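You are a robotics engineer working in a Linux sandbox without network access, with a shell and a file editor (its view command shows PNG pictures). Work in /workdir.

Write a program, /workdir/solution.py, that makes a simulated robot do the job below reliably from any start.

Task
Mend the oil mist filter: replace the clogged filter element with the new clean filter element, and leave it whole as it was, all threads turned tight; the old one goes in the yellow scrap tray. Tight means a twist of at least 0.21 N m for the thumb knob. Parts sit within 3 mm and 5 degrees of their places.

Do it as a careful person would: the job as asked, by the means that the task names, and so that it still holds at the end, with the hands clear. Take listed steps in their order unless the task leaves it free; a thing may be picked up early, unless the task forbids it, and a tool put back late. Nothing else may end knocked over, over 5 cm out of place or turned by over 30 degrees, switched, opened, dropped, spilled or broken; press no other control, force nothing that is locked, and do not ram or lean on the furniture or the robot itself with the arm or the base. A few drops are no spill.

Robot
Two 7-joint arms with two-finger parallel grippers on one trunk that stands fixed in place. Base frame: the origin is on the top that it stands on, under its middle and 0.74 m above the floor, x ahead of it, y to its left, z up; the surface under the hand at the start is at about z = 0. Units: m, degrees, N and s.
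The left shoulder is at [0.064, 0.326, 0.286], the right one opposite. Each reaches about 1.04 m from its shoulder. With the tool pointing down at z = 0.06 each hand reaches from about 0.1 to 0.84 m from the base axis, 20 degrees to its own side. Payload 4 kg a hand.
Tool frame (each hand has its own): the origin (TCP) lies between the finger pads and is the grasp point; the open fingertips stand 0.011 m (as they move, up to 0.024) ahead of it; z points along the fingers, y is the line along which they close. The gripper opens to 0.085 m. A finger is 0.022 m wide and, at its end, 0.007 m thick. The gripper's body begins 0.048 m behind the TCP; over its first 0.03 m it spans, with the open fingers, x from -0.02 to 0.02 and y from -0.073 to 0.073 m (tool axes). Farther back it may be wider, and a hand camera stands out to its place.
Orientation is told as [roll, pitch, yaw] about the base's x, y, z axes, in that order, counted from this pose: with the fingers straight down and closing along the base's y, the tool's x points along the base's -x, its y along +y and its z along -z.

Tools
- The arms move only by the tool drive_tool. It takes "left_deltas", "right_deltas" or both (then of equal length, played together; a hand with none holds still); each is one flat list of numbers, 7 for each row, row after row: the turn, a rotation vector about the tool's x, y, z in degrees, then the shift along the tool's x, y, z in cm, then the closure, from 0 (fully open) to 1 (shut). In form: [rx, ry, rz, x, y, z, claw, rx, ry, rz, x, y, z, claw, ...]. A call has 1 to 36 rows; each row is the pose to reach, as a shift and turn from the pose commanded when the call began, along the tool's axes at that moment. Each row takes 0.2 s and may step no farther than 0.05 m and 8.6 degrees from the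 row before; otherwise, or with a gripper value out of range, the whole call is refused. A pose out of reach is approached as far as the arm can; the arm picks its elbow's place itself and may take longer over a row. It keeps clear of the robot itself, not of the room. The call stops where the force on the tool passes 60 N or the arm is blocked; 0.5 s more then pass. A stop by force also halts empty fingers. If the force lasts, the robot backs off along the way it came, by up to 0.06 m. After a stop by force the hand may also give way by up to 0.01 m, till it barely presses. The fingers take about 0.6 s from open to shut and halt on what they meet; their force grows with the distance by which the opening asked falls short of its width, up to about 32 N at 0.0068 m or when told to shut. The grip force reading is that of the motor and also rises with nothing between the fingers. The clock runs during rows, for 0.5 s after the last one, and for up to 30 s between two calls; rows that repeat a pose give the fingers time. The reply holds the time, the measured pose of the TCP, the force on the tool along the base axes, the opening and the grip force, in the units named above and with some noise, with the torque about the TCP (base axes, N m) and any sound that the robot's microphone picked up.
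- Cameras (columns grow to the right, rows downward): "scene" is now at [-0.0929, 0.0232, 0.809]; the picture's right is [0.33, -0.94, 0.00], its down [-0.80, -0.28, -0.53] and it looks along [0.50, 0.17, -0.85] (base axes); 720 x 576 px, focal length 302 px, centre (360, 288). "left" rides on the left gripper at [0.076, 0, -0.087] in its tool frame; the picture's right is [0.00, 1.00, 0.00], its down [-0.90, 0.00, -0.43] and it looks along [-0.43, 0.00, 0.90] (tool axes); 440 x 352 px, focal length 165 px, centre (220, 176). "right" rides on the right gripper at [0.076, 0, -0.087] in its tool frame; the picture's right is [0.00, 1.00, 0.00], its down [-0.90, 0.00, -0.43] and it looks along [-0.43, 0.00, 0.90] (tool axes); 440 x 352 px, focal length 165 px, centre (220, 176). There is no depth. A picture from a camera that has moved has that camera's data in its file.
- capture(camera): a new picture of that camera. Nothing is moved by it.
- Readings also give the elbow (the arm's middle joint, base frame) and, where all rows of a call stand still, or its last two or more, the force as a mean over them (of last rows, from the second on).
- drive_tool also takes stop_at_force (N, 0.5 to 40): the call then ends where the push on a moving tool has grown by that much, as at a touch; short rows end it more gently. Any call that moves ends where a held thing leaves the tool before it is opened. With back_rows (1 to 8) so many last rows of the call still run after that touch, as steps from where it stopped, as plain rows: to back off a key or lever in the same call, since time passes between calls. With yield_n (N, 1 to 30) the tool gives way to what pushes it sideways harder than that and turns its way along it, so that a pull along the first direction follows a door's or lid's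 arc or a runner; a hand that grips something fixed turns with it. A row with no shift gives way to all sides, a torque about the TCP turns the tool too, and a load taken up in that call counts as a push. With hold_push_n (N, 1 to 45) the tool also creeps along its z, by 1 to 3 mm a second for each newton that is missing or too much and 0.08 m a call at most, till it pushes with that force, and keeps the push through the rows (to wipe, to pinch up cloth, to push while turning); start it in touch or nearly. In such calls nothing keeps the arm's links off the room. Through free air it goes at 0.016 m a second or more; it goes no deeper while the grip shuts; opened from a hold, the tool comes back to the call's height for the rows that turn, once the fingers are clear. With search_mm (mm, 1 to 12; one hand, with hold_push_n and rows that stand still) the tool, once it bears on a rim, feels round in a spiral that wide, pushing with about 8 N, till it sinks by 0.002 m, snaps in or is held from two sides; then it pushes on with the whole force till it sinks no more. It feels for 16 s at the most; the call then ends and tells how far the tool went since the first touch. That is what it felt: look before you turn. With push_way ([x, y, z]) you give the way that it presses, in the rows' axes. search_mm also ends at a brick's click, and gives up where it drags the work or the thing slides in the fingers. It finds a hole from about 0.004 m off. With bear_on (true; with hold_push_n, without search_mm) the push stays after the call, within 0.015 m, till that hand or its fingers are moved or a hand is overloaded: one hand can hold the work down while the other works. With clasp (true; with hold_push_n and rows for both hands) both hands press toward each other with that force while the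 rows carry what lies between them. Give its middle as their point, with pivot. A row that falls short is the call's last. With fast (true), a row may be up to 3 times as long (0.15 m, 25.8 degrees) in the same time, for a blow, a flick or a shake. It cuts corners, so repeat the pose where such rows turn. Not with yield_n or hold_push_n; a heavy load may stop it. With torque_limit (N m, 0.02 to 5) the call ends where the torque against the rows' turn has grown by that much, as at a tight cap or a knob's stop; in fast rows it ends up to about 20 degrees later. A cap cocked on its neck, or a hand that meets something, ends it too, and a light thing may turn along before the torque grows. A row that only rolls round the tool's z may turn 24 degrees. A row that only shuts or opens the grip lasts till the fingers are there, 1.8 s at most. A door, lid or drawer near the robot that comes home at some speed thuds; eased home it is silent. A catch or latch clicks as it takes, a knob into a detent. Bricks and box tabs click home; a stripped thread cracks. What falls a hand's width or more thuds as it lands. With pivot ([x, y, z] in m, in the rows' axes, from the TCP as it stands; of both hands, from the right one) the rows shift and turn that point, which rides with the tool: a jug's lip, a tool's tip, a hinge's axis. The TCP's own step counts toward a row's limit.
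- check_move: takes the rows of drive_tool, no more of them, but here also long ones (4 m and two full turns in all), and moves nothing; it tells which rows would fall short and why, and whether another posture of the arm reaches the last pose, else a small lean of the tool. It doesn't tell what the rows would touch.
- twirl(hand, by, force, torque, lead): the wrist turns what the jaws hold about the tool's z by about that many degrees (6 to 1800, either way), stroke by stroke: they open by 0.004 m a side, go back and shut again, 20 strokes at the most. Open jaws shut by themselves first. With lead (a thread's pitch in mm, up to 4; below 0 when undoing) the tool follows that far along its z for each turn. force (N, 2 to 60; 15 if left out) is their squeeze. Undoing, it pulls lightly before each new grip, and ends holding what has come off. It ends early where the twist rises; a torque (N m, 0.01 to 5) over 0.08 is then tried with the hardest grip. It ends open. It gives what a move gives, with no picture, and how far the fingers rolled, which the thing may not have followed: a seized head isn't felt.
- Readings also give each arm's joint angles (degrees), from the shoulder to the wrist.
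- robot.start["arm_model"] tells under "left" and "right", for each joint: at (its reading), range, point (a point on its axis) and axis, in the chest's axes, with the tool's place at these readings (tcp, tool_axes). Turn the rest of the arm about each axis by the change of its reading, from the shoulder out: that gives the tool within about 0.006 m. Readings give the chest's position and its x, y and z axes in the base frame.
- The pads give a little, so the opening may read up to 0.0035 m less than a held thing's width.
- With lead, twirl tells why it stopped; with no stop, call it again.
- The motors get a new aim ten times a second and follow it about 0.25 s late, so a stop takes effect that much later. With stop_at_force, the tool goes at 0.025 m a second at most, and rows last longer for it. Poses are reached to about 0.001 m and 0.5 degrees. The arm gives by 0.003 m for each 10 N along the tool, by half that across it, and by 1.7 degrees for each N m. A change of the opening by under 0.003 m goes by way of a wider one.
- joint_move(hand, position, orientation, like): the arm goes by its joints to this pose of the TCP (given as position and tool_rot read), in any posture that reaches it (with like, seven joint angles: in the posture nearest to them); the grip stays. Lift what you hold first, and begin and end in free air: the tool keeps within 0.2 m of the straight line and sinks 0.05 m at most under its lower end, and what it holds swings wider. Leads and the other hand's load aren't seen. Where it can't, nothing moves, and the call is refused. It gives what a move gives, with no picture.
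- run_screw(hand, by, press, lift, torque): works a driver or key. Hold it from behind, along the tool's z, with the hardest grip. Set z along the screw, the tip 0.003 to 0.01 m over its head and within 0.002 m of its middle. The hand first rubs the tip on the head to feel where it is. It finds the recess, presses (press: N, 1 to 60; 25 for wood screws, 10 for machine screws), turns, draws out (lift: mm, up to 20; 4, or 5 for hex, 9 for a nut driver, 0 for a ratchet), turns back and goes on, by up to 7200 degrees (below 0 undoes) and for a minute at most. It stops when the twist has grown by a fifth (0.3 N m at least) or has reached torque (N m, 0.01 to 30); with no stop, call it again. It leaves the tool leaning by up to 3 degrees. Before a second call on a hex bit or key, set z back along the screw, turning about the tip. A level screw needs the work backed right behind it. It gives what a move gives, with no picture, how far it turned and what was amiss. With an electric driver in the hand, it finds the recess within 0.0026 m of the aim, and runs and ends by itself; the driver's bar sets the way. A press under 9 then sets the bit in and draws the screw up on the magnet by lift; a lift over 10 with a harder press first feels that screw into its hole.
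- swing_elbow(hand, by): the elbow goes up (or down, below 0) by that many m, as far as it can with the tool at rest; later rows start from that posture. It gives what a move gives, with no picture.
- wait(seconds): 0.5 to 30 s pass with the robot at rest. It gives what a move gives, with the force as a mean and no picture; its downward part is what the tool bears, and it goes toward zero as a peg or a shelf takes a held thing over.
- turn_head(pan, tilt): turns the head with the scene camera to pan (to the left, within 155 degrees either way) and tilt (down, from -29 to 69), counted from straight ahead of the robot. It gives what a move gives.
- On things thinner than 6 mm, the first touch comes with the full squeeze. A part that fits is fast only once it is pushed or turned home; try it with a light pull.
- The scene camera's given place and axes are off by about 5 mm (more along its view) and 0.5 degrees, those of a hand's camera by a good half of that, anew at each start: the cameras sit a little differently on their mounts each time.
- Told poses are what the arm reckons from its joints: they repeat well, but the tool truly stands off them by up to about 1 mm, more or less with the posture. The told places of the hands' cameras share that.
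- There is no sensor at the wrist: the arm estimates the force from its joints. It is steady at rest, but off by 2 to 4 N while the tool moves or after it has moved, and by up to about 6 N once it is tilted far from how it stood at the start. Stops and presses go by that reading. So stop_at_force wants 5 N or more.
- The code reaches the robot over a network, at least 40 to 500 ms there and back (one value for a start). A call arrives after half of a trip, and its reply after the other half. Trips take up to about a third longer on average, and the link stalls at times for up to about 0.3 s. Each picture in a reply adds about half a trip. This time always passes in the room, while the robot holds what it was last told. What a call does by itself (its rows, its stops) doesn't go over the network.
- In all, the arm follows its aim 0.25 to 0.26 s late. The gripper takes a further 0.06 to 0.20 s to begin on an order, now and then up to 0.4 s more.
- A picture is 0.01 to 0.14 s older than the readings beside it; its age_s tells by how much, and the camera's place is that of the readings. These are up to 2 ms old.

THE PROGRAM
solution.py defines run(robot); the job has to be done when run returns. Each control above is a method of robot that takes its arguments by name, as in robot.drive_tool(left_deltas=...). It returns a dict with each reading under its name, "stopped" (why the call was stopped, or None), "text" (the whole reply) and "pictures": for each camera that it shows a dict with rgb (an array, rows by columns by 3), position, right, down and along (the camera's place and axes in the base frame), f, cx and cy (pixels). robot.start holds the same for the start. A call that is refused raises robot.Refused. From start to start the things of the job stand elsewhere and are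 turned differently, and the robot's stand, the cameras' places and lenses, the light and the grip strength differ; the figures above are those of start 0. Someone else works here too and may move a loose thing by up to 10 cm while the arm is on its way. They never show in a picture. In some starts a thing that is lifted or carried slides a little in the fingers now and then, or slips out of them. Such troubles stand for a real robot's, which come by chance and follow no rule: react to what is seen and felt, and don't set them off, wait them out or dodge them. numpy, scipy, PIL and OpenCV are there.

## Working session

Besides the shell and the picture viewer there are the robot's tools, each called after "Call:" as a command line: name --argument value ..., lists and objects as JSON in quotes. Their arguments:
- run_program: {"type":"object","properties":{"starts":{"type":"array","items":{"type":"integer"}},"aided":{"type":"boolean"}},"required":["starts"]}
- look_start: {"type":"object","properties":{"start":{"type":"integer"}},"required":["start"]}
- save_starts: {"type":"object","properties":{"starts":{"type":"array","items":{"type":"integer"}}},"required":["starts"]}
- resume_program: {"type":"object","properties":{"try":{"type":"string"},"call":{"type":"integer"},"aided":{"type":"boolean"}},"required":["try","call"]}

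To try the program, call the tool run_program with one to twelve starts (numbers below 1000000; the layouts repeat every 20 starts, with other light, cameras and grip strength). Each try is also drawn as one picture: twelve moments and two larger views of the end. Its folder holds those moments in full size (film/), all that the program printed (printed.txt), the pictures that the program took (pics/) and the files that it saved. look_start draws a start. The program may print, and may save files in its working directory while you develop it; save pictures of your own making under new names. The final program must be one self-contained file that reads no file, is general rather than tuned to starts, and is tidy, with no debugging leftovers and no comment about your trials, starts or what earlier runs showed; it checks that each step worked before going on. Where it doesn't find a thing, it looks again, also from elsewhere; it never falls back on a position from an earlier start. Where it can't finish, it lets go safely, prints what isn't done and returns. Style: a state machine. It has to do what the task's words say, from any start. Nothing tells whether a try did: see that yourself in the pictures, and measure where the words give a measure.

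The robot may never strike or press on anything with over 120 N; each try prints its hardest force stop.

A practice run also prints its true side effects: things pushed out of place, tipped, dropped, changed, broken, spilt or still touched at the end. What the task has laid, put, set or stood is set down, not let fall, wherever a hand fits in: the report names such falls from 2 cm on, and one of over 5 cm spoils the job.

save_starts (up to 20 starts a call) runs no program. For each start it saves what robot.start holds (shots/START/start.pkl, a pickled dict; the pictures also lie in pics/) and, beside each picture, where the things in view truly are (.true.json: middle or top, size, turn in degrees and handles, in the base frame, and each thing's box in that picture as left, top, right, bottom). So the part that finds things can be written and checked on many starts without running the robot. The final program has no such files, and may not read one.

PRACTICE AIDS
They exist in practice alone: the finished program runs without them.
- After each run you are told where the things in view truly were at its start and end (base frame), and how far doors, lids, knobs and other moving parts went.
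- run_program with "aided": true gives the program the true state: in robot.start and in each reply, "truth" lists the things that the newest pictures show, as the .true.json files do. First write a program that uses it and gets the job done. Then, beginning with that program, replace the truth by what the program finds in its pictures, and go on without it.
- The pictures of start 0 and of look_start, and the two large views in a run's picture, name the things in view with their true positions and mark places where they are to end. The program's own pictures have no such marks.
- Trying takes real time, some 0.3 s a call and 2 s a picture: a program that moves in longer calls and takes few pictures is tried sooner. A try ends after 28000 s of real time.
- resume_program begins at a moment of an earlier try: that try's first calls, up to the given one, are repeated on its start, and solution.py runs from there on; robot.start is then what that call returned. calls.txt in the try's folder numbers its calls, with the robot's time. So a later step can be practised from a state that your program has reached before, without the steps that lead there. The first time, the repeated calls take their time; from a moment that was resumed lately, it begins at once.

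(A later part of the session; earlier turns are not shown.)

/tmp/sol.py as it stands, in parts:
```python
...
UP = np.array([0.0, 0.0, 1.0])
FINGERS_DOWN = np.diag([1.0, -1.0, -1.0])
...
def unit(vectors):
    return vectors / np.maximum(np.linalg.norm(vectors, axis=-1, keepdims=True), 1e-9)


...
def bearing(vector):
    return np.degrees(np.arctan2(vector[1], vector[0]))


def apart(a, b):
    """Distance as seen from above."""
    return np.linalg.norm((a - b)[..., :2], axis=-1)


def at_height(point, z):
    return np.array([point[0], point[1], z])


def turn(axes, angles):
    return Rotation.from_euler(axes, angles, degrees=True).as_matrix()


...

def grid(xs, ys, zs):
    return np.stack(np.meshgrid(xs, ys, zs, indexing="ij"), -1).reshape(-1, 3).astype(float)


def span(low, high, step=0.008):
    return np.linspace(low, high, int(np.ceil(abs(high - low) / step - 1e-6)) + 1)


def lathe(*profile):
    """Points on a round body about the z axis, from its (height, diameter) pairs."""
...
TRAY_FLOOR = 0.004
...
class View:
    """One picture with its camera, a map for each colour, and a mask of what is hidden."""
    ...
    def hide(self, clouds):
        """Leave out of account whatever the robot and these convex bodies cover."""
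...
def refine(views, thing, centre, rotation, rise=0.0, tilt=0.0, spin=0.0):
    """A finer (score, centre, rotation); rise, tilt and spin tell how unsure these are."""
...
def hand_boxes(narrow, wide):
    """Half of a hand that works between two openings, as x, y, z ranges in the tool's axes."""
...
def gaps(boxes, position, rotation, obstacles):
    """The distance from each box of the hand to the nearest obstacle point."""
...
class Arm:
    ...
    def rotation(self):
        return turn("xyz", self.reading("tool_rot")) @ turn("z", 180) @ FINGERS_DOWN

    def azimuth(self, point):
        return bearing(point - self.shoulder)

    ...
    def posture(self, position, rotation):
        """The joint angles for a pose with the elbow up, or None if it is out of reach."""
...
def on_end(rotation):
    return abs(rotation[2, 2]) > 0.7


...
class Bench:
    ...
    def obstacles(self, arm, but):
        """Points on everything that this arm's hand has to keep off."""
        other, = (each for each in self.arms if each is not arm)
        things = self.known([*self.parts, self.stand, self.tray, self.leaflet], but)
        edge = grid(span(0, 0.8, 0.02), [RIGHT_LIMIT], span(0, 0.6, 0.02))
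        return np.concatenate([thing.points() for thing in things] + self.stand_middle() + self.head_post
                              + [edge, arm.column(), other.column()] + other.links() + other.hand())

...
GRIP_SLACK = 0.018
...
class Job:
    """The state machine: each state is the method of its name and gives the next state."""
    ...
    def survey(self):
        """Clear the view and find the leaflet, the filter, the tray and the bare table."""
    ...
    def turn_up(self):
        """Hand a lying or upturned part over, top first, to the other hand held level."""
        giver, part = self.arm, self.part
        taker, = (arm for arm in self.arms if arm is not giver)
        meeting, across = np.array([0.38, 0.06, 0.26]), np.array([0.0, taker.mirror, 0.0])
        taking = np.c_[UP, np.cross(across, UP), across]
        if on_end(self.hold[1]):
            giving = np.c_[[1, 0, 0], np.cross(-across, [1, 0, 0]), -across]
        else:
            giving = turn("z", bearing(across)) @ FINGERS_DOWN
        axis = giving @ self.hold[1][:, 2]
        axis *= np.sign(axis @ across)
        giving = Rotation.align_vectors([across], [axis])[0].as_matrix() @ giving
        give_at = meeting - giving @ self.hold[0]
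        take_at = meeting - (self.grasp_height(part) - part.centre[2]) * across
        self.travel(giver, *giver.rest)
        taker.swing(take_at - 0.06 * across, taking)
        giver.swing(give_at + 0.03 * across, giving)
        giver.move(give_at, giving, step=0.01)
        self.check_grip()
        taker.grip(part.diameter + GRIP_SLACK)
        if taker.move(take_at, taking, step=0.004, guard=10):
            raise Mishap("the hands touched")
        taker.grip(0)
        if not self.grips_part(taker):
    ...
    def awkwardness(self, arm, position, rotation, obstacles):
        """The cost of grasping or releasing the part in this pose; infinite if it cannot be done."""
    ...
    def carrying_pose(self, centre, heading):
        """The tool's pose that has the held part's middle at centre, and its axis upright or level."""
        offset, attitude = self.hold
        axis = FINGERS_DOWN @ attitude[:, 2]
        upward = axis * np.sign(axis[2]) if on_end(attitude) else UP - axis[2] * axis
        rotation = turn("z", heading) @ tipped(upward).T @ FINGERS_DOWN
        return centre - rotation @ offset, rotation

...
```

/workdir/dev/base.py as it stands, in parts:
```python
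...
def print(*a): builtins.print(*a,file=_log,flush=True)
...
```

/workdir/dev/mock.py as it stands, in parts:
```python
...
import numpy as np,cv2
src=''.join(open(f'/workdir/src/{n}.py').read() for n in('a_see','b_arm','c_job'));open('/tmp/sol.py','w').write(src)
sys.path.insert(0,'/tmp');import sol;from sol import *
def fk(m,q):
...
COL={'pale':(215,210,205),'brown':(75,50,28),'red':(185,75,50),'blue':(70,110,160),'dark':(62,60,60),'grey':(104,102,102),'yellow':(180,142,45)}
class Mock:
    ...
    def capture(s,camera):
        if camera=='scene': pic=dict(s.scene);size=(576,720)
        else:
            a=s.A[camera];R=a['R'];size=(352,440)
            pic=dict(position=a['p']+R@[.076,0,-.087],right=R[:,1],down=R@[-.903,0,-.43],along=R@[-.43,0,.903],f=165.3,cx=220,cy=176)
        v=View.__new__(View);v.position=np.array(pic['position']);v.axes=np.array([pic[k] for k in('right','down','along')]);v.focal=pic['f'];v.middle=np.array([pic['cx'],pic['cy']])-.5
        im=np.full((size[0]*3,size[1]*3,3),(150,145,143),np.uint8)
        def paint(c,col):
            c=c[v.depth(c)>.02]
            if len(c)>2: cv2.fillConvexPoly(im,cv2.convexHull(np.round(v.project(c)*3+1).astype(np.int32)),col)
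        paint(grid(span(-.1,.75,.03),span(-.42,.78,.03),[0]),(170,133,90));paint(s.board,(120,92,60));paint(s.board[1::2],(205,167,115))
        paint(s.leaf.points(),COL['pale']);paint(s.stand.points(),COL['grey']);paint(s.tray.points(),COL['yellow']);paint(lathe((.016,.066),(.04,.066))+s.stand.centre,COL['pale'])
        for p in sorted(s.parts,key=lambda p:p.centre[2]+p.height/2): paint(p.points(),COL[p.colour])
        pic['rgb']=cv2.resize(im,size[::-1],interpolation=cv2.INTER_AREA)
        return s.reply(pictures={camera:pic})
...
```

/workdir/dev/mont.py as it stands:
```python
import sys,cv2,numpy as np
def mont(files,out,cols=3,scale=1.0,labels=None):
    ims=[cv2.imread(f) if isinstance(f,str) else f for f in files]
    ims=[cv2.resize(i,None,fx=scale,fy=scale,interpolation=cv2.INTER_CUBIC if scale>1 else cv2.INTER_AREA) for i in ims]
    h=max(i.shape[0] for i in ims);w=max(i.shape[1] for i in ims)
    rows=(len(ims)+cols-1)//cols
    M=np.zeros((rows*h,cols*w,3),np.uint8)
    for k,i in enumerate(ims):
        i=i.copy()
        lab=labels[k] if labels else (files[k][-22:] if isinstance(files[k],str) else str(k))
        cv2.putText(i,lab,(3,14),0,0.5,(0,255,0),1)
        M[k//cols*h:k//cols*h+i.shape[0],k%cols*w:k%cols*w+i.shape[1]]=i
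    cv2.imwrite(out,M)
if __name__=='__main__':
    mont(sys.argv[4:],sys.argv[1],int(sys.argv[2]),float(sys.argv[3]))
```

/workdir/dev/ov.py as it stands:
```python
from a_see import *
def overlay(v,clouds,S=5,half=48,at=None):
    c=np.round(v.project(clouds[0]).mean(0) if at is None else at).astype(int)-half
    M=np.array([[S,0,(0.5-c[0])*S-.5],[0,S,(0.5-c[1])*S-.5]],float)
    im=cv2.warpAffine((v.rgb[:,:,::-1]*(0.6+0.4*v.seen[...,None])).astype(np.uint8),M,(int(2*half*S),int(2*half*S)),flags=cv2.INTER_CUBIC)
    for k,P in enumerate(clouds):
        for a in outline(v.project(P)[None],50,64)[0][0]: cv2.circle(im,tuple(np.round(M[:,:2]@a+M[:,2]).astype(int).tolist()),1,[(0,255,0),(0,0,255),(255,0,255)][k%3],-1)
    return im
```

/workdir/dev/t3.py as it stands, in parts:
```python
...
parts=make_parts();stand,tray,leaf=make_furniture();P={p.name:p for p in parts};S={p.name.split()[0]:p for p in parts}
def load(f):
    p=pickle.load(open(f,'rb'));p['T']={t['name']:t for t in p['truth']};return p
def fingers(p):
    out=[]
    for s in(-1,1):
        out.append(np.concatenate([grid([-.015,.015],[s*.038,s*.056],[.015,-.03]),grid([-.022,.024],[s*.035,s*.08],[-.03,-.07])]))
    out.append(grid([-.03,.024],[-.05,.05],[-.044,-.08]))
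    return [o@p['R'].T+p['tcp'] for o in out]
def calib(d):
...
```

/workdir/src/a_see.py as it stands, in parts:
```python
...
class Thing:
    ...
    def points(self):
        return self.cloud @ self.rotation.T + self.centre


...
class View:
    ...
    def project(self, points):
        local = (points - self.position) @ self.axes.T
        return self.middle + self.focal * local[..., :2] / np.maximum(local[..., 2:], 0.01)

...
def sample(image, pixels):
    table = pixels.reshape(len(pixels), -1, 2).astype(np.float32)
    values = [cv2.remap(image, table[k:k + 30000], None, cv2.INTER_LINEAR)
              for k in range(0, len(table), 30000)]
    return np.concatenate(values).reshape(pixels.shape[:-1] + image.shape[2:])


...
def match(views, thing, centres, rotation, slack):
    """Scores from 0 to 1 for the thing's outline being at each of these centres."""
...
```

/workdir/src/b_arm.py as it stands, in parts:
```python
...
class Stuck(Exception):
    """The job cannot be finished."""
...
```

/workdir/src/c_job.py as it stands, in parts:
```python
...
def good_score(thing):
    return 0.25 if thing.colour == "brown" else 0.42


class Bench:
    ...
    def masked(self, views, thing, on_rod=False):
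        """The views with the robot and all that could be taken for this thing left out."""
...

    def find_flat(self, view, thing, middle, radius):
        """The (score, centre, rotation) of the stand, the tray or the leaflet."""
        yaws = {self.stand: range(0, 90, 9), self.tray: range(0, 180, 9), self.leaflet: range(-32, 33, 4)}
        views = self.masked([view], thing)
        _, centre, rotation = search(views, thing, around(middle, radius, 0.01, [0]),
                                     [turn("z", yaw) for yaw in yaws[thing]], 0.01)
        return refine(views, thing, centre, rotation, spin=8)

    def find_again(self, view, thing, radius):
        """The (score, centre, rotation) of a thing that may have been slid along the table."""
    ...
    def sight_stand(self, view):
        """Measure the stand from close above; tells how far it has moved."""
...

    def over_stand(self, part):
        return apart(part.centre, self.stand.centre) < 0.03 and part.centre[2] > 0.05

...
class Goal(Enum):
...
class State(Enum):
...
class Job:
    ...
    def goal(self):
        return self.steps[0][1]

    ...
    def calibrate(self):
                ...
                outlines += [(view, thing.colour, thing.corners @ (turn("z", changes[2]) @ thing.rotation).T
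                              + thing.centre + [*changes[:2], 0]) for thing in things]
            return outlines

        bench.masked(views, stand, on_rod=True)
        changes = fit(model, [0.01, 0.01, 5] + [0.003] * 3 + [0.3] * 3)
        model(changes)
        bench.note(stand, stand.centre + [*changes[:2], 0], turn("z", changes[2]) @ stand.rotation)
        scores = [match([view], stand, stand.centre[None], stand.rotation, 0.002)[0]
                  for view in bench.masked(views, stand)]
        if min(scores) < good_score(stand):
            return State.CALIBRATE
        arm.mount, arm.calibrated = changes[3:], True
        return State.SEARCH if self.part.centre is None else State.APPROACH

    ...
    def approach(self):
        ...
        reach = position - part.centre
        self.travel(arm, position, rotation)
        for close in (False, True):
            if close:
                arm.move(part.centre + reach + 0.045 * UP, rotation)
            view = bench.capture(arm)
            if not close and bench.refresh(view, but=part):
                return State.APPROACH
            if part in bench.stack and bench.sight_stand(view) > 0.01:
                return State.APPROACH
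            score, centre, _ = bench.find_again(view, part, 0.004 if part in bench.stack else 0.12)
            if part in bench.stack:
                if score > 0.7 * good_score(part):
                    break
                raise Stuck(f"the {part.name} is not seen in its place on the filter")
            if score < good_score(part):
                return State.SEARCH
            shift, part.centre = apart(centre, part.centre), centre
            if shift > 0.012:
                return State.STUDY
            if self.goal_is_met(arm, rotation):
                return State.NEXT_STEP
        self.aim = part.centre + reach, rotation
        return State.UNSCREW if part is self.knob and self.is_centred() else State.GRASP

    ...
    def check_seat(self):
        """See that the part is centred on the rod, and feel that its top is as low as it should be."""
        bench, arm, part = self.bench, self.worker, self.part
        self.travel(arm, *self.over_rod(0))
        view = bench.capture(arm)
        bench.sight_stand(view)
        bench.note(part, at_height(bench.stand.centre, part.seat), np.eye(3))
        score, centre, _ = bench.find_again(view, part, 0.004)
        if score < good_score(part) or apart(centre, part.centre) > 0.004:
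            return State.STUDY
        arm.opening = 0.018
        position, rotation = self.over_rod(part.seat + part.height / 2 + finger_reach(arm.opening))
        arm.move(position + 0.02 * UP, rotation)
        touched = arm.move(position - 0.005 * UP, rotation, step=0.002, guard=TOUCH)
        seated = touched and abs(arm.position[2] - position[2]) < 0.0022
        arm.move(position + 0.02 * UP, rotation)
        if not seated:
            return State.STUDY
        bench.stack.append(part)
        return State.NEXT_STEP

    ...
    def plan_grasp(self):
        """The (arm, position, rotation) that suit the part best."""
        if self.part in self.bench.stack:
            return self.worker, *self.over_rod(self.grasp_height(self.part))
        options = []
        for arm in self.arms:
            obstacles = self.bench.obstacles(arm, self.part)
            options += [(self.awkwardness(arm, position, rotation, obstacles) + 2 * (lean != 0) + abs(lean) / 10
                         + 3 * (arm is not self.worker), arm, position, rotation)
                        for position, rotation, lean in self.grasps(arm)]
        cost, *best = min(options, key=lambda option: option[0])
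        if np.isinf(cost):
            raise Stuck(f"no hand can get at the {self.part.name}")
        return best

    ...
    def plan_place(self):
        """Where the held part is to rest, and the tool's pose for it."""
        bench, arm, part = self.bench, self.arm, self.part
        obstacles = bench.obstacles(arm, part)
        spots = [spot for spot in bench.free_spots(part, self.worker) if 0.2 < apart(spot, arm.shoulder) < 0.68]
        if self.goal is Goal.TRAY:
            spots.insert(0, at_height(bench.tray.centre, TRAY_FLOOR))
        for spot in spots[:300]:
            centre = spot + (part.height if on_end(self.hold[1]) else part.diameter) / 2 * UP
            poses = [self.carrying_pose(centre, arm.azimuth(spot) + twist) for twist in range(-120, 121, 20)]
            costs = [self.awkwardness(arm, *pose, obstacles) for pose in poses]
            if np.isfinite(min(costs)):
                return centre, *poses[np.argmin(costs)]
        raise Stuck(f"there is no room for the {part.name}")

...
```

```bash
cd /workdir; export OMP_NUM_THREADS=1; python - <<'EOF'
s=open('src/c_job.py').read()
old=s[s.index('        taking = np.c_[UP, np.cross(across, UP), across]'):s.index('        give_at = meeting')]
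new='''        giving = turn("z", bearing(across)) @ FINGERS_DOWN
        if on_end(self.hold[1]):
            giving = pointing(-across, [1, 0, 1])
        axis = giving @ self.hold[1][:, 2]
        axis *= np.sign(axis @ across)
        giving = Rotation.align_vectors([across], [axis])[0].as_matrix() @ giving
        taking = pointing(across, giving[:, 1] * np.sign(giving[:, 1] @ [-1, 0, 1]))
'''
s=s.replace(old,new)
open('src/c_job.py','w').write(s)
s=open('src/a_see.py').read()
s=s.replace('''def grid(xs, ys, zs):''','''def pointing(z_axis, x_side):
    """The rotation with this z axis whose x axis is towards that side."""
    y_axis = unit(np.cross(z_axis, x_side))
    return np.c_[np.cross(y_axis, z_axis), y_axis, z_axis]


def grid(xs, ys, zs):''')
open('src/a_see.py','w').write(s)
s=open('dev/mock.py').read()
s=s.replace("open('/tmp/sol.py','w').write(src)","import os;os.makedirs(f'/tmp/m{os.getpid()}');open(f'/tmp/m{os.getpid()}/sol.py','w').write(src)").replace("sys.path.insert(0,'/tmp')","sys.path.insert(0,f'/tmp/m{os.getpid()}')")
open('dev/mock.py','w').write(s)
EOF
(timeout 550 python -W ignore dev/mock.py 0 1 2 3 4 5 6 7 8 9 > /tmp/o1 2>&1 &) ; timeout 500 python -W ignore dev/mock.py 10 11 12 13 14 15 16 17 18 19 | uniq -c | cut -c1-600; sleep 10; cat /tmp/o1 | uniq -c| cut -c1-600
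```

```text
      1 Stopped, as study was tried too often. Not done: fit the clean filter element on the filter; fit the seal disc on the filter; fit the filter housing on the filter; fit the charcoal disc on the filter; fit the vent hood on the filter; fit the thumb knob on the filter; put the clogged filter element in the scrap tray.
      1 10 () FAIL 310 calls 6 jm 54 s survey calibrate search study agl set_down | approach unscrew lift set_down | agl set_down | agl set_down | agl set_down | agl set_down | agl set_down | agl mount check_seat study search study search study search study search study approach search study search study search study search study search study approach search study search study search finish
      1 Stopped, as approach was tried too often. Not done: fit the clean filter element on the filter; fit the seal disc on the filter; fit the filter housing on the filter; fit the charcoal disc on the filter; fit the vent hood on the filter; fit the thumb knob on the filter; put the clogged filter element in the scrap tray.
      1 11 () FAIL 322 calls 4 jm 49 s survey calibrate search study agl set_down | approach unscrew lift set_down | agl set_down | agl set_down | agl set_down | agl set_down | agl set_down | agl mount check_seat study approach search study approach search study approach search study approach search study approach search study approach search study approach search study approach search study approach search study approach search study approach search study finish
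      1 Stopped, as study was tried too often. Not done: fit the clean filter element on the filter; fit the seal disc on the filter; fit the filter housing on the filter; fit the charcoal disc on the filter; fit the vent hood on the filter; fit the thumb knob on the filter; put the clogged filter element in the scrap tray.
      1 12 () FAIL 388 calls 9 jm 50 s survey calibrate search study agl set_down | approach unscrew lift set_down | agl set_down | agl set_down | agl set_down | agl set_down | agl set_down | agl mount check_seat study approach study search study search study approach search study agl mount set_down approach study agl mount check_seat study approach study search study agl mount set_down approach study agl mount check_seat study approach study search finish
      1 Stopped, as study was tried too often. Not done: fit the clean filter element on the filter; fit the seal disc on the filter; fit the filter housing on the filter; fit the charcoal disc on the filter; fit the vent hood on the filter; fit the thumb knob on the filter; put the clogged filter element in the scrap tray.
      1 13 () FAIL 298 calls 4 jm 50 s survey calibrate search study approach | approach unscrew lift set_down | agl set_down | agl set_down | agl set_down | agl set_down | agl set_down | agl mount check_seat study approach search study search study approach search study search study approach search study search study approach search study search study approach search study search study approach search study search finish
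      1 Stopped, as study was tried too often. Not done: fit the clean filter element on the filter; fit the seal disc on the filter; fit the filter housing on the filter; fit the charcoal disc on the filter; fit the vent hood on the filter; fit the thumb knob on the filter; put the clogged filter element in the scrap tray.
      1 14 () FAIL 363 calls 9 jm 73 s survey calibrate search study agl set_down | approach unscrew lift set_down | agl set_down | agl set_down | agl set_down | agl set_down | agl set_down | agl mount check_seat study search study search study search study search study search study approach search study search study search study search study search study search study approach search finish
      1 Stopped, as approach was tried too often. Not done: fit the clean filter element on the filter; fit the seal disc on the filter; fit the filter housing on the filter; fit the charcoal disc on the filter; fit the vent hood on the filter; fit the thumb knob on the filter; put the clogged filter element in the scrap tray.
      1 15 () FAIL 364 calls 4 jm 42 s survey calibrate search study approach | approach unscrew lift set_down | agl set_down | agl set_down | agl set_down | agl set_down | agl set_down | agl mount check_seat study search study approach search study approach search study approach search study approach search study approach search study approach search study search study agl mount set_down agl mount set_down agl mount set_down agl mount set_down agl mount set_down finish
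      1 Stopped, as study was tried too often. Not done: fit the clean filter element on the filter; fit the seal disc on the filter; fit the filter housing on the filter; fit the charcoal disc on the filter; fit the vent hood on the filter; fit the thumb knob on the filter; put the clogged filter element in the scrap tray.
      1 16 () FAIL 319 calls 6 jm 59 s survey calibrate search study agl set_down | approach unscrew lift set_down | agl set_down | agl set_down | agl set_down | agl set_down | agl set_down | agl mount check_seat study search study search study search study search study search study approach search study approach search study search study search study search study search study search finish
      1 Stopped, as study was tried too often. Not done: fit the clean filter element on the filter; fit the seal disc on the filter; fit the filter housing on the filter; fit the charcoal disc on the filter; fit the vent hood on the filter; fit the thumb knob on the filter; put the clogged filter element in the scrap tray.
      1 17 () FAIL 320 calls 9 jm 48 s survey calibrate search study agl set_down | approach unscrew lift set_down | agl set_down | agl set_down | agl set_down | agl set_down | agl set_down | agl mount check_seat study approach search study search study search study approach search study search study search study approach search study search study search study approach search study search study search finish
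      1 Stopped, as study was tried too often. Not done: fit the clean filter element on the filter; fit the seal disc on the filter; fit the filter housing on the filter; fit the charcoal disc on the filter; fit the vent hood on the filter; fit the thumb knob on the filter; put the clogged filter element in the scrap tray.
      1 18 () FAIL 314 calls 6 jm 49 s survey calibrate search study agl set_down | approach unscrew lift set_down | agl set_down | agl set_down | agl set_down | agl set_down | agl set_down | agl mount check_seat study search study search study approach search study search study search study approach search study search study search study approach search study search study search study approach search finish
      1 Stopped, as study was tried too often. Not done: fit the clean filter element on the filter; fit the seal disc on the filter; fit the filter housing on the filter; fit the charcoal disc on the filter; fit the vent hood on the filter; fit the thumb knob on the filter; put the clogged filter element in the scrap tray.
      1 0 () FAIL 330 calls 12 jm 51 s survey calibrate search study agl set_down | approach unscrew lift set_down | agl set_down | agl set_down | agl set_down | agl set_down | agl set_down | agl mount check_seat study approach search study search study approach search study search study approach search study search study approach search study search study approach search study search study approach search study search finish
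      1 Stopped, as approach was tried too often. Not done: fit the clean filter element on the filter; fit the seal disc on the filter; fit the filter housing on the filter; fit the charcoal disc on the filter; fit the vent hood on the filter; fit the thumb knob on the filter; put the clogged filter element in the scrap tray.
      1 1 () FAIL 480 calls 12 jm 42 s survey calibrate search study agl turn_up set_down | approach unscrew lift set_down | agl set_down | agl set_down | agl set_down | agl set_down | agl set_down | agl mount check_seat study search study search study search study search study search study agl mount set_down agl mount set_down agl mount set_down agl mount set_down agl mount set_down agl mount set_down agl mount set_down agl mount set_down agl mount set_down agl mount set_down agl mount set_down finish
      1 Stopped, as approach was tried too often. Not done: fit the clean filter element on the filter; fit the seal disc on the filter; fit the filter housing on the filter; fit the charcoal disc on the filter; fit the vent hood on the filter; fit the thumb knob on the filter; put the clogged filter element in the scrap tray.
      1 2 () FAIL 401 calls 7 jm 29 s survey calibrate search study agl set_down | approach unscrew lift set_down | agl set_down | agl set_down | agl set_down | agl set_down | agl set_down | agl mount check_seat study search study approach search study approach search study approach search study agl mount set_down agl mount set_down agl mount set_down agl mount set_down agl mount set_down agl mount set_down agl mount set_down agl mount set_down finish
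      1 Stopped, as approach was tried too often. Not done: put the clogged filter element in the scrap tray; fit the clean filter element on the filter; fit the seal disc on the filter; fit the filter housing on the filter; fit the charcoal disc on the filter; fit the vent hood on the filter; fit the thumb knob on the filter.
      1 3 () FAIL 348 calls 4 jm 11 s survey calibrate search study approach | approach unscrew lift set_down | agl set_down | agl set_down | agl set_down | agl set_down | agl set_down agl set_down agl set_down agl set_down agl set_down agl set_down agl set_down agl set_down agl set_down agl set_down agl set_down agl set_down finish
      1 Stopped, as approach was tried too often. Not done: fit the clean filter element on the filter; fit the seal disc on the filter; fit the filter housing on the filter; fit the charcoal disc on the filter; fit the vent hood on the filter; fit the thumb knob on the filter; put the clogged filter element in the scrap tray.
      1 4 () FAIL 455 calls 6 jm 41 s survey calibrate search study agl set_down | approach unscrew lift set_down | agl set_down | agl set_down | agl set_down | agl set_down | agl set_down | agl mount check_seat study search study approach search study search study search study search study search study agl mount set_down agl mount set_down agl mount set_down agl mount set_down agl mount set_down agl mount set_down agl mount set_down agl mount set_down agl mount set_down agl mount set_down finish
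      1 Stopped, as approach was tried too often. Not done: fit the clean filter element on the filter; fit the seal disc on the filter; fit the filter housing on the filter; fit the charcoal disc on the filter; fit the vent hood on the filter; fit the thumb knob on the filter; put the clogged filter element in the scrap tray.
      1 5 () FAIL 350 calls 26 jm 48 s survey calibrate search study approach | approach unscrew lift set_down | agl set_down | agl set_down | agl set_down | agl set_down | agl set_down | agl mount check_seat study approach search study approach search study approach search study approach search study approach search study approach search study approach search study approach search study approach search study approach search study approach search study finish
      1 Stopped, as approach was tried too often. Not done: fit the clean filter element on the filter; fit the seal disc on the filter; fit the filter housing on the filter; fit the charcoal disc on the filter; fit the vent hood on the filter; fit the thumb knob on the filter; put the clogged filter element in the scrap tray.
      1 6 () FAIL 324 calls 5 jm 51 s survey calibrate search study agl set_down | approach unscrew lift set_down | agl set_down | agl set_down | agl set_down | agl set_down | agl set_down | agl mount check_seat study approach search study approach search study approach search study approach search study approach search study approach search study approach search study approach search study approach search study approach search study approach search study finish
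      1 Stopped, as study was tried too often. Not done: fit the clean filter element on the filter; fit the seal disc on the filter; fit the filter housing on the filter; fit the charcoal disc on the filter; fit the vent hood on the filter; fit the thumb knob on the filter; put the clogged filter element in the scrap tray.
      1 7 () FAIL 370 calls 27 jm 51 s survey calibrate search study agl set_down | approach unscrew lift set_down | agl set_down | agl set_down | agl set_down | agl set_down | agl set_down | agl mount check_seat study search study approach search study approach search study approach search study approach search study approach search study approach search study approach search study approach search study approach search study approach search study approach search finish
      1 Stopped, as approach was tried too often. Not done: fit the clean filter element on the filter; fit the seal disc on the filter; fit the filter housing on the filter; fit the charcoal disc on the filter; fit the vent hood on the filter; fit the thumb knob on the filter; put the clogged filter element in the scrap tray.
      1 8 () FAIL 405 calls 5 jm 26 s survey calibrate search study agl set_down | approach unscrew lift set_down | agl set_down | agl set_down | agl set_down | agl set_down | agl set_down | agl mount check_seat study search study approach search study approach search study agl mount set_down agl mount set_down agl mount set_down agl mount set_down agl mount set_down agl mount set_down agl mount set_down agl mount set_down agl mount set_down finish
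      1 Stopped, as approach was tried too often. Not done: put the clogged filter element in the scrap tray; fit the clean filter element on the filter; fit the seal disc on the filter; fit the filter housing on the filter; fit the charcoal disc on the filter; fit the vent hood on the filter; fit the thumb knob on the filter.
      1 9 () FAIL 352 calls 6 jm 11 s survey calibrate search study approach | approach unscrew lift set_down | agl set_down | agl set_down | agl set_down | agl set_down | agl set_down agl set_down agl set_down agl set_down agl set_down agl set_down agl set_down agl set_down agl set_down agl set_down agl set_down agl set_down finish
```

```bash
cd /workdir; export OMP_NUM_THREADS=1; cat > dev/t7.py <<'EOF'
import sys; sys.path[:0]=['/workdir/dev','/workdir/src']
from t3 import *
from ov import overlay
ims=[]
part=parts[0]
for d in sorted(glob.glob('runs/00[89]*')):
    fs=glob.glob(d+'/*seated_clean.pkl')
    if not fs: continue
    m,c,ct=calib(d)
    p=load(fs[0]);t=np.array(p['T'][part.name]['centre'])
    v=View(p,m,[]).hide(fingers(p));s,q,R=refine([v],part,at_height(c,part.seat),np.eye(3))
    print(d,round(s,2),(q-c)*1e3,(t-ct)*1e3)
    ims.append(overlay(v,[part.corners+q],S=4,half=48))
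    p=load(d+'/bare.pkl');v=View(p,m,[]);ims.append(overlay(v,[part.corners+q],S=4,half=48))
mont(ims[:10],'v/a.png',5)
EOF
timeout 300 python -W ignore dev/t7.py
```

```text
runs/008_start10 0.6 [ 0.6 -0.2 74. ] [ 1.  1. 74.]
runs/008_start11 0.59 [-2.3  2.7 74. ] [-1.  0. 74.]
runs/008_start16 0.46 [ 2.2  4.9 74. ] [ 0.  0. 74.]
runs/008_start18 0.52 [ 1.  -0.3 74. ] [ 1.  0. 74.]
runs/008_start2 0.68 [-0.3  3.8 74. ] [ 1.  0. 74.]
runs/008_start7 0.55 [ 0.6 -1.3 74. ] [ 0.  0. 74.]
runs/008_start8 0.53 [-1.1 -0.9 74. ] [ 0.  0. 74.]
```

View /workdir/v/a.png

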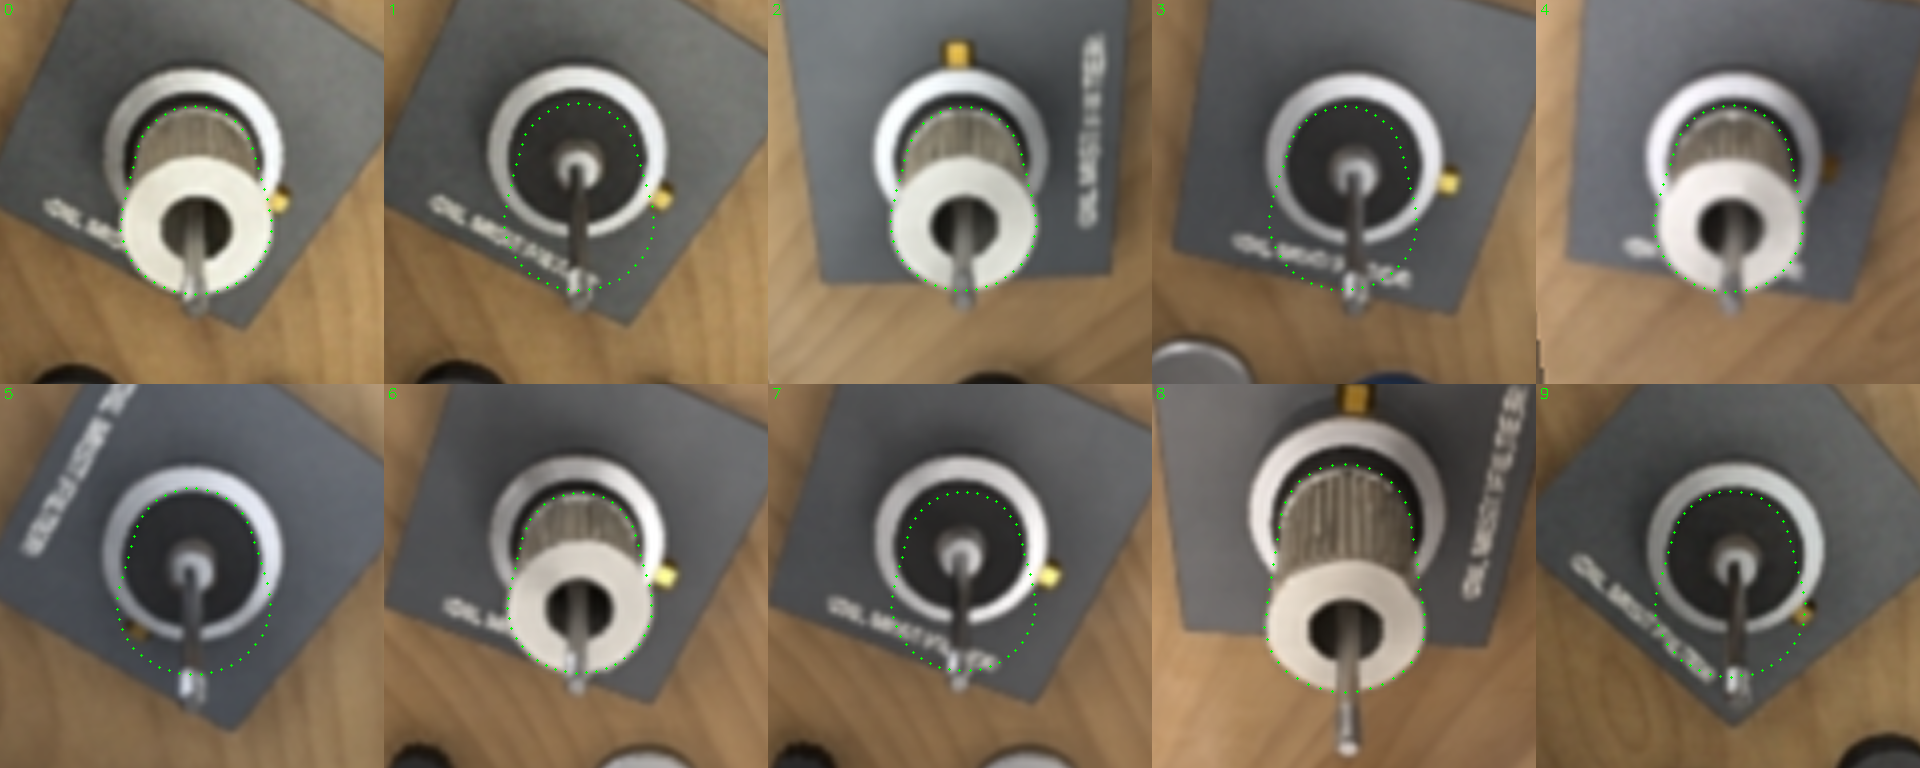

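```bash
cd /workdir; export OMP_NUM_THREADS=1; python - <<'EOF'
s=open('dev/mock.py').read()
s=s.replace("+s.stand.centre,COL['pale'])\n","+s.stand.centre,COL['pale']);paint(lathe((.04,.052),(.046,.052))+s.stand.centre,(45,45,45))\n")
open('dev/mock.py','w').write(s)
EOF
cat > dev/m1.py <<'EOF'
import sys; sys.path.insert(0,'/workdir/dev')
from mock import *
m=Mock(3);j=Job(m);j.survey();j.steps=j.steps[6:];j.part.centre=m.stand.centre+.2*UP
j.hold=np.array([0,0,.025]),FINGERS_DOWN
arm=j.arm;ob=j.bench.obstacles(arm,j.part)
spot=at_height(j.bench.tray.centre, TRAY_FLOOR);print(spot,m.tray.centre,arm.shoulder)
for twist in range(-120,121,20):
    p,R=j.carrying_pose(spot+.028*UP,arm.azimuth(spot)+twist)
    boxes=hand_boxes(j.part.diameter,j.part.diameter+GRIP_SLACK)
    print(p.round(3),round(arm.twist(p,R)),arm.posture(p,R),gaps(boxes,p,R,ob).round(3),j.awkwardness(arm,p,R,ob))
EOF
timeout 300 python -W ignore dev/m1.py 0
```

```text
[ 0.20486119 -0.14906715  0.004     ] [ 0.205 -0.149  0.   ] [ 0.0601 -0.3301  0.2859]
[ 0.205 -0.149  0.057] -120 None [0.018 0.022 0.045 0.075 0.102 0.102] inf
[ 0.205 -0.149  0.057] -100 None [0.023 0.026 0.045 0.075 0.105 0.102] inf
[ 0.205 -0.149  0.057] -80 None [0.032 0.033 0.046 0.075 0.105 0.102] inf
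[ 0.205 -0.149  0.057] -60 None [0.037 0.034 0.047 0.075 0.102 0.102] inf
[ 0.205 -0.149  0.057] -40 None [0.032 0.033 0.046 0.075 0.101 0.102] inf
[ 0.205 -0.149  0.057] -20 None [0.023 0.026 0.045 0.075 0.105 0.102] inf
[ 0.205 -0.149  0.057] 0 None [0.017 0.022 0.045 0.075 0.105 0.102] inf
[ 0.205 -0.149  0.057] 20 None [0.016 0.022 0.045 0.075 0.105 0.102] inf
[ 0.205 -0.149  0.057] 40 None [0.016 0.022 0.045 0.075 0.101 0.099] inf
[ 0.205 -0.149  0.057] 60 None [0.018 0.022 0.045 0.075 0.102 0.074] inf
[ 0.205 -0.149  0.057] 80 None [0.023 0.026 0.045 0.075 0.105 0.075] inf
[ 0.205 -0.149  0.057] 100 None [0.032 0.033 0.046 0.075 0.105 0.073] inf
[ 0.205 -0.149  0.057] 120 None [0.037 0.034 0.047 0.075 0.102 0.077] inf
```

```bash
cd /workdir; export OMP_NUM_THREADS=1; python - <<'EOF'
s=open('src/c_job.py').read()
s=s.replace('''            spots.insert(0, at_height(bench.tray.centre, TRAY_FLOOR))
''','''            spots = bench.tray_spots(arm) + spots
''')
s=s.replace('''    def over_stand(self, part):''','''    def tray_spots(self, arm):
        """Places on the tray's floor that this arm reaches, from the middle outward."""
        spots = grid(span(-0.04, 0.04, 0.02), [-0.018, 0, 0.018], [TRAY_FLOOR])
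        spots = spots[np.argsort(apart(spots, UP))] @ self.tray.rotation.T + self.tray.centre
        return [spot for spot in spots if 0.245 < apart(spot, arm.shoulder) < 0.68]

    def over_stand(self, part):''')
s=s.replace('''        options = []
        for arm in self.arms:
            obstacles = self.bench.obstacles(arm, self.part)
''','''        options = []
        for arm in self.arms:
            obstacles = self.bench.obstacles(arm, self.part)
            detour = 3 * (arm is not self.worker) + 9 * (self.goal is Goal.TRAY and not self.bench.tray_spots(arm))
''').replace("+ 3 * (arm is not self.worker), arm, position","+ detour, arm, position")
s=s.replace("if score < good_score(part) or apart(centre, part.centre) > 0.004:","if score < 0.7 * good_score(part) or apart(centre, part.centre) > 0.004:")
open('src/c_job.py','w').write(s)
EOF
(timeout 550 python -W ignore dev/mock.py 0 1 2 3 4 5 6 7 8 9 > /tmp/o1 2>&1 &) ; timeout 500 python -W ignore dev/mock.py 10 11 12 13 14 15 16 17 18 19 >/tmp/o2; sleep 10; cat /tmp/o1 /tmp/o2| uniq -c| sed 's/agl set_down |/S/g; s/agl mount check_seat |/M/g' | cut -c1-300
```

```text
      1 The filter is whole and tight, with the clean element in it and the old one in the tray.
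      1 0 () OK 345 calls 6 jm 10 s survey calibrate search study S approach unscrew lift set_down | S S S S S M M M M M agl mount tighten check_seat | approach | finish
      1 The filter is whole and tight, with the clean element in it and the old one in the tray.
      1 1 () OK 358 calls 11 jm 10 s survey calibrate search study agl turn_up set_down | approach unscrew lift set_down | S S S S S M M M M M agl mount tighten check_seat | approach | finish
      1 Stopped, as approach was tried too often. Not done: fit the clean filter element on the filter; fit the seal disc on the filter; fit the filter housing on the filter; fit the charcoal disc on the filter; fit the vent hood on the filter; fit the thumb knob on the filter; put the clogged filte
      1 2 () FAIL 346 calls 16 jm 49 s survey calibrate search study S approach unscrew lift set_down | S S S S S agl mount check_seat study approach search study approach search study approach search study approach search study approach search study approach search study approach search study appro
      1 The filter is whole and tight, with the clean element in it and the old one in the tray.
      1 3 () OK 325 calls 4 jm 10 s survey calibrate search study approach | approach unscrew lift set_down | S S S S S M M M M M agl mount tighten check_seat | approach | finish
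      1 The filter is whole and tight, with the clean element in it and the old one in the tray.
      1 4 () OK 343 calls 5 jm 10 s survey calibrate search study S approach unscrew lift set_down | S S S S S M M M M M agl mount tighten check_seat | approach | finish
      1 Stopped, as approach was tried too often. Not done: fit the clean filter element on the filter; fit the seal disc on the filter; fit the filter housing on the filter; fit the charcoal disc on the filter; fit the vent hood on the filter; fit the thumb knob on the filter; put the clogged filte
      1 5 () FAIL 306 calls 4 jm 50 s survey calibrate search study approach | approach unscrew lift set_down | S S S S S agl mount check_seat study approach search study approach search study approach search study approach search study approach search study approach search study approach search stu
      1 The filter is whole and tight, with the clean element in it and the old one in the tray.
      1 6 () OK 343 calls 5 jm 10 s survey calibrate search study S approach unscrew lift set_down | S S S S S M M M M M agl mount tighten check_seat | approach | finish
      1 The filter is whole and tight, with the clean element in it and the old one in the tray.
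      1 7 () OK 343 calls 5 jm 11 s survey calibrate search study S approach unscrew lift set_down | S S S S S M M M M M agl mount tighten check_seat | approach | finish
      1 The filter is whole and tight, with the clean element in it and the old one in the tray.
      1 8 () OK 343 calls 5 jm 10 s survey calibrate search study S approach unscrew lift set_down | S S S S S M M M M M agl mount tighten check_seat | approach | finish
      1 The filter is whole and tight, with the clean element in it and the old one in the tray.
      1 10 () OK 341 calls 4 jm 10 s survey calibrate search study S approach unscrew lift set_down | S S S S S M M M M M agl mount tighten check_seat | approach | finish
      1 The filter is whole and tight, with the clean element in it and the old one in the tray.
      1 11 () OK 341 calls 4 jm 10 s survey calibrate search study S approach unscrew lift set_down | S S S S S M M M M M agl mount tighten check_seat | approach | finish
      1 Stopped, as approach was tried too often. Not done: fit the clean filter element on the filter; fit the seal disc on the filter; fit the filter housing on the filter; fit the charcoal disc on the filter; fit the vent hood on the filter; fit the thumb knob on the filter; put the clogged filte
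      1 12 () FAIL 324 calls 5 jm 48 s survey calibrate search study S approach unscrew lift set_down | S S S S S agl mount check_seat study approach search study approach search study approach search study approach search study approach search study approach search study approach search study appro
      1 The filter is whole and tight, with the clean element in it and the old one in the tray.
      1 13 () OK 325 calls 4 jm 10 s survey calibrate search study approach | approach unscrew lift set_down | S S S S S M M M M M agl mount tighten check_seat | approach | finish
      1 Stopped, as approach was tried too often. Not done: fit the clean filter element on the filter; fit the seal disc on the filter; fit the filter housing on the filter; fit the charcoal disc on the filter; fit the vent hood on the filter; fit the thumb knob on the filter; put the clogged filte
      1 14 () FAIL 472 calls 5 jm 34 s survey calibrate search study S approach unscrew lift set_down | S S S S S agl mount check_seat study agl mount set_down agl mount check_seat study agl mount set_down agl mount check_seat study agl mount set_down agl mount check_seat study agl mount set_down ag
      1 The filter is whole and tight, with the clean element in it and the old one in the tray.
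      1 15 () OK 325 calls 4 jm 10 s survey calibrate search study approach | approach unscrew lift set_down | S S S S S M M M M M agl mount tighten check_seat | approach | finish
      1 The filter is whole and tight, with the clean element in it and the old one in the tray.
      1 16 () OK 365 calls 4 jm 13 s survey calibrate search study S approach unscrew lift set_down | S S S S S agl mount check_seat study M M M M M agl mount tighten check_seat | approach | finish
      1 The filter is whole and tight, with the clean element in it and the old one in the tray.
      1 17 () OK 343 calls 5 jm 10 s survey calibrate search study S approach unscrew lift set_down | S S S S S M M M M M agl mount tighten check_seat | approach | finish
      1 The filter is whole and tight, with the clean element in it and the old one in the tray.
      1 18 () OK 345 calls 6 jm 11 s survey calibrate search study S approach unscrew lift set_down | S S S S S M M M M M agl mount tighten check_seat | approach | finish
      1 The filter is whole and tight, with the clean element in it and the old one in the tray.
      1 19 () OK 347 calls 7 jm 10 s survey calibrate search study S approach unscrew lift set_down | S S S S S M M M M M agl mount tighten check_seat | approach | finish
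```

```bash
cd /workdir; export OMP_NUM_THREADS=1; cat /tmp/o1 | tail -2 | cut -c1-200; df -h . | tail -1; ls runs/008_start2/pics | head -8; python - <<'EOF'
s=open('src/c_job.py').read()
s=s.replace('''        score, centre, _ = bench.find_again(view, part, 0.004)
        if score < 0.7 * good_score(part) or apart(centre, part.centre) > 0.004:
''','''        if bench.likeness(view, part) < 0.7 * good_score(part):
''')
s=s.replace('''            if part in bench.stack and bench.sight_stand(view) > 0.01:
                return State.APPROACH
            score, centre, _ = bench.find_again(view, part, 0.004 if part in bench.stack else 0.12)
            if part in bench.stack:
                if score > 0.7 * good_score(part):
                    break
                raise Stuck(f"the {part.name} is not seen in its place on the filter")
''','''            if part in bench.stack:
                if bench.sight_stand(view) > 0.01:
                    return State.APPROACH
                break
            score, centre, _ = bench.find_again(view, part, 0.12)
''')
s=s.replace('''    def find_flat(self''','''    def likeness(self, view, thing, slack=0.003):
        """The score for a thing being just where it is thought to be."""
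        views = self.masked([view], thing, self.over_stand(thing))
        return match(views, thing, thing.centre[None], thing.rotation, slack)[0]

    def find_flat(self''')
s=s.replace('''            views = self.masked([view], thing)
            in_sight = sample(view.seen, view.project(thing.points())).mean() > 0.6
            if not in_sight or match(views, thing, thing.centre[None], thing.rotation, 0.012)[0] > 0.5:
                continue
''','''            if self.likeness(view, thing, 0.012) > 0.5 or sample(view.seen, view.project(thing.points())).mean() < 0.6:
                continue
''')
s=s.replace('''        scores = [match([view], stand, stand.centre[None], stand.rotation, 0.002)[0]
                  for view in bench.masked(views, stand)]
        if min(scores) < good_score(stand):
''','''        if min(bench.likeness(view, stand) for view in views) < good_score(stand):
''')
open('src/c_job.py','w').write(s)
EOF
cat > dev/wrap.py <<'EOF'


# ---- dev wrapper
import pickle as _pk, time as _tm, traceback as _tb, builtins as _bi
_T0=_tm.time();_log=open('log.txt','w');_rec=open('rec.pkl','wb')
np.set_printoptions(precision=4,suppress=True,linewidth=250)
def L(*a): _bi.print(*a,file=_log,flush=True)
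def print(*a): L('PRINT',*a);_bi.print(*[str(x)[:150] for x in a])
class _Proxy:
    def __init__(s,robot):
        s.r=robot;s.start=robot.start;s.Refused=robot.Refused;s.n=0;s.job=None;s.T={};s.hook=None
        _pk.dump({k:v for k,v in robot.start.items() if k!='pictures'},_rec)
    def __getattr__(s,name):
        def f(**k):
            if s.hook: s.hook(name,k)
            s.n+=1
            if s.n>MAXCALLS or _tm.time()-_T0>MAXTIME: raise SystemExit('watchdog')
            try: r=getattr(s.r,name)(**k)
            except s.Refused as e:
                _pk.dump((name,k,str(e)),_rec);raise
            _pk.dump((name,k,r),_rec);_rec.flush()
            side=k.get('hand') or ('left' if 'left_deltas' in k else 'right' if 'right_deltas' in k else s.job.arm.side)
            if name=='capture':
                t=r.get('truth') or [];T={x['name']:x for x in (t.get('things',t) if isinstance(t,dict) else t)};s.T.update(T)
                x=T.get(s.job.part.name) if s.job.steps else None;st=T.get('filter stand')
                L(s.n,'  capture',k['camera'],*( ['true',x['centre'],x['foot_top_z'],'tilt',x['tilt'],'yaw',x['yaw']] if x else []),*(['stand',st['centre'][:2],st['yaw']] if st else []))
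            else:
                a={q:(np.round(v[-7:],2).tolist(),len(v)//7) if 'deltas' in q else np.round(v,3).tolist() if isinstance(v,list) else v for q,v in k.items() if q!='hand'}
                extra=[l for l in r['text'].split('\n') if l and not l.startswith(('left_','right_','stopped','time','chest','head'))]
                L(s.n,'  ',side[0].upper(),name[:5],*[v if 'deltas' in q else f'{q}={v}' for q,v in a.items()],'-> t',round(r['time']),r[side+'_position'],r[side+'_tool_rot'],'F',r[side+'_ft_force'],'Tz',r[side+'_wrist_torque'][2],'w',r[side+'_grip_width'],'j3',round(r[side+'_joint angles'][2]),r['stopped'] or '',extra or '')
            return r
        return f
def run(robot):
    p=_Proxy(robot);j=p.job=Job(p);tr=[]
    for st in State:
        if st is not State.DONE:
            def w(f=getattr(j,st.name.lower()),st=st):
                tr.append(st.name.lower())
                L('==',st.name,*([j.part.name,j.goal.name,j.part.centre,j.part.rotation[:,2]] if j.steps else []),'stand',j.bench.stand.centre,'hold',None if j.hold is None else j.hold[0],'rt',round(_tm.time()-_T0))
                p.state=st
                return f()
            setattr(j,st.name.lower(),w)
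    setup(j,p)
    try: j.run()
    except (Exception,SystemExit): L(_tb.format_exc());_bi.print(_tb.format_exc()[-500:])
    s=' '.join(tr).replace('approach grasp lift','agl').replace(' next_step',' |').replace('agl set_down |','S').replace('agl mount check_seat |','M')
    L('TRACE',p.n,s);_bi.print(p.n,'calls',round(_tm.time()-_T0),'s:',s[:500])
MAXCALLS=520;MAXTIME=1800
def setup(j,p): pass
EOF
cat > dev/mk.sh <<'EOF'
#!/bin/bash
cd /workdir; cat src/a_see.py src/b_arm.py src/c_job.py "$@" > solution.py; python -m py_compile solution.py && echo built
EOF
chmod +x dev/mk.sh; (timeout 200 python -W ignore dev/mock.py 2 5 9 > /tmp/o1 2>&1 &) ; timeout 200 python -W ignore dev/mock.py 12 14 16 >/tmp/o2; sleep 3; cat /tmp/o1 /tmp/o2| uniq -c| sed 's/agl set_down |/S/g; s/agl mount check_seat |/M/g' | cut -c1-300; dev/mk.sh dev/wrap.py
```

```text
The filter is whole and tight, with the clean element in it and the old one in the tray.
8 () OK 343 calls 5 jm 10 s survey calibrate search study agl set_down | approach unscrew lift set_down | agl set_down | agl set_down | agl set_down | agl set_down | agl set_down | agl mount check_sea
/dev/vda        252G  2.4G   79G   3% /
000_left.json
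000_left.png
000_right.json
000_right.png
000_scene.json
000_scene.png
008_scene.json
008_scene.png
      1 The filter is whole and tight, with the clean element in it and the old one in the tray.
      1 2 () OK 343 calls 5 jm 11 s survey calibrate search study S approach unscrew lift set_down | S S S S S M M M M M agl mount tighten check_seat | approach | finish
      1 The filter is whole and tight, with the clean element in it and the old one in the tray.
      1 5 () OK 325 calls 4 jm 10 s survey calibrate search study approach | approach unscrew lift set_down | S S S S S M M M M M agl mount tighten check_seat | approach | finish
      1 The filter is whole and tight, with the clean element in it and the old one in the tray.
      1 9 () OK 333 calls 8 jm 10 s survey calibrate search study approach | approach unscrew lift set_down | S S S S S M M M M M agl mount tighten check_seat | approach | finish
      1 
      1 9 () FAIL 432 calls 8 jm 29 s survey calibrate search study approach | approach unscrew lift set_down | S S S S S agl mount check_seat study agl mount check_seat study agl mount set_down agl mount check_seat study agl mount set_down agl mount check_seat study agl mount set_down agl mount che
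      1 The filter is whole and tight, with the clean element in it and the old one in the tray.
      1 12 () OK 343 calls 5 jm 11 s survey calibrate search study S approach unscrew lift set_down | S S S S S M M M M M agl mount tighten check_seat | approach | finish
      1 The filter is whole and tight, with the clean element in it and the old one in the tray.
      1 14 () OK 390 calls 5 jm 18 s survey calibrate search study S approach unscrew lift set_down | S S S S S M M M M M agl mount tighten check_seat | approach | finish
      1 The filter is whole and tight, with the clean element in it and the old one in the tray.
      1 16 () OK 341 calls 4 jm 10 s survey calibrate search study S approach unscrew lift set_down | S S S S S M M M M M agl mount tighten check_seat | approach | finish
built
```

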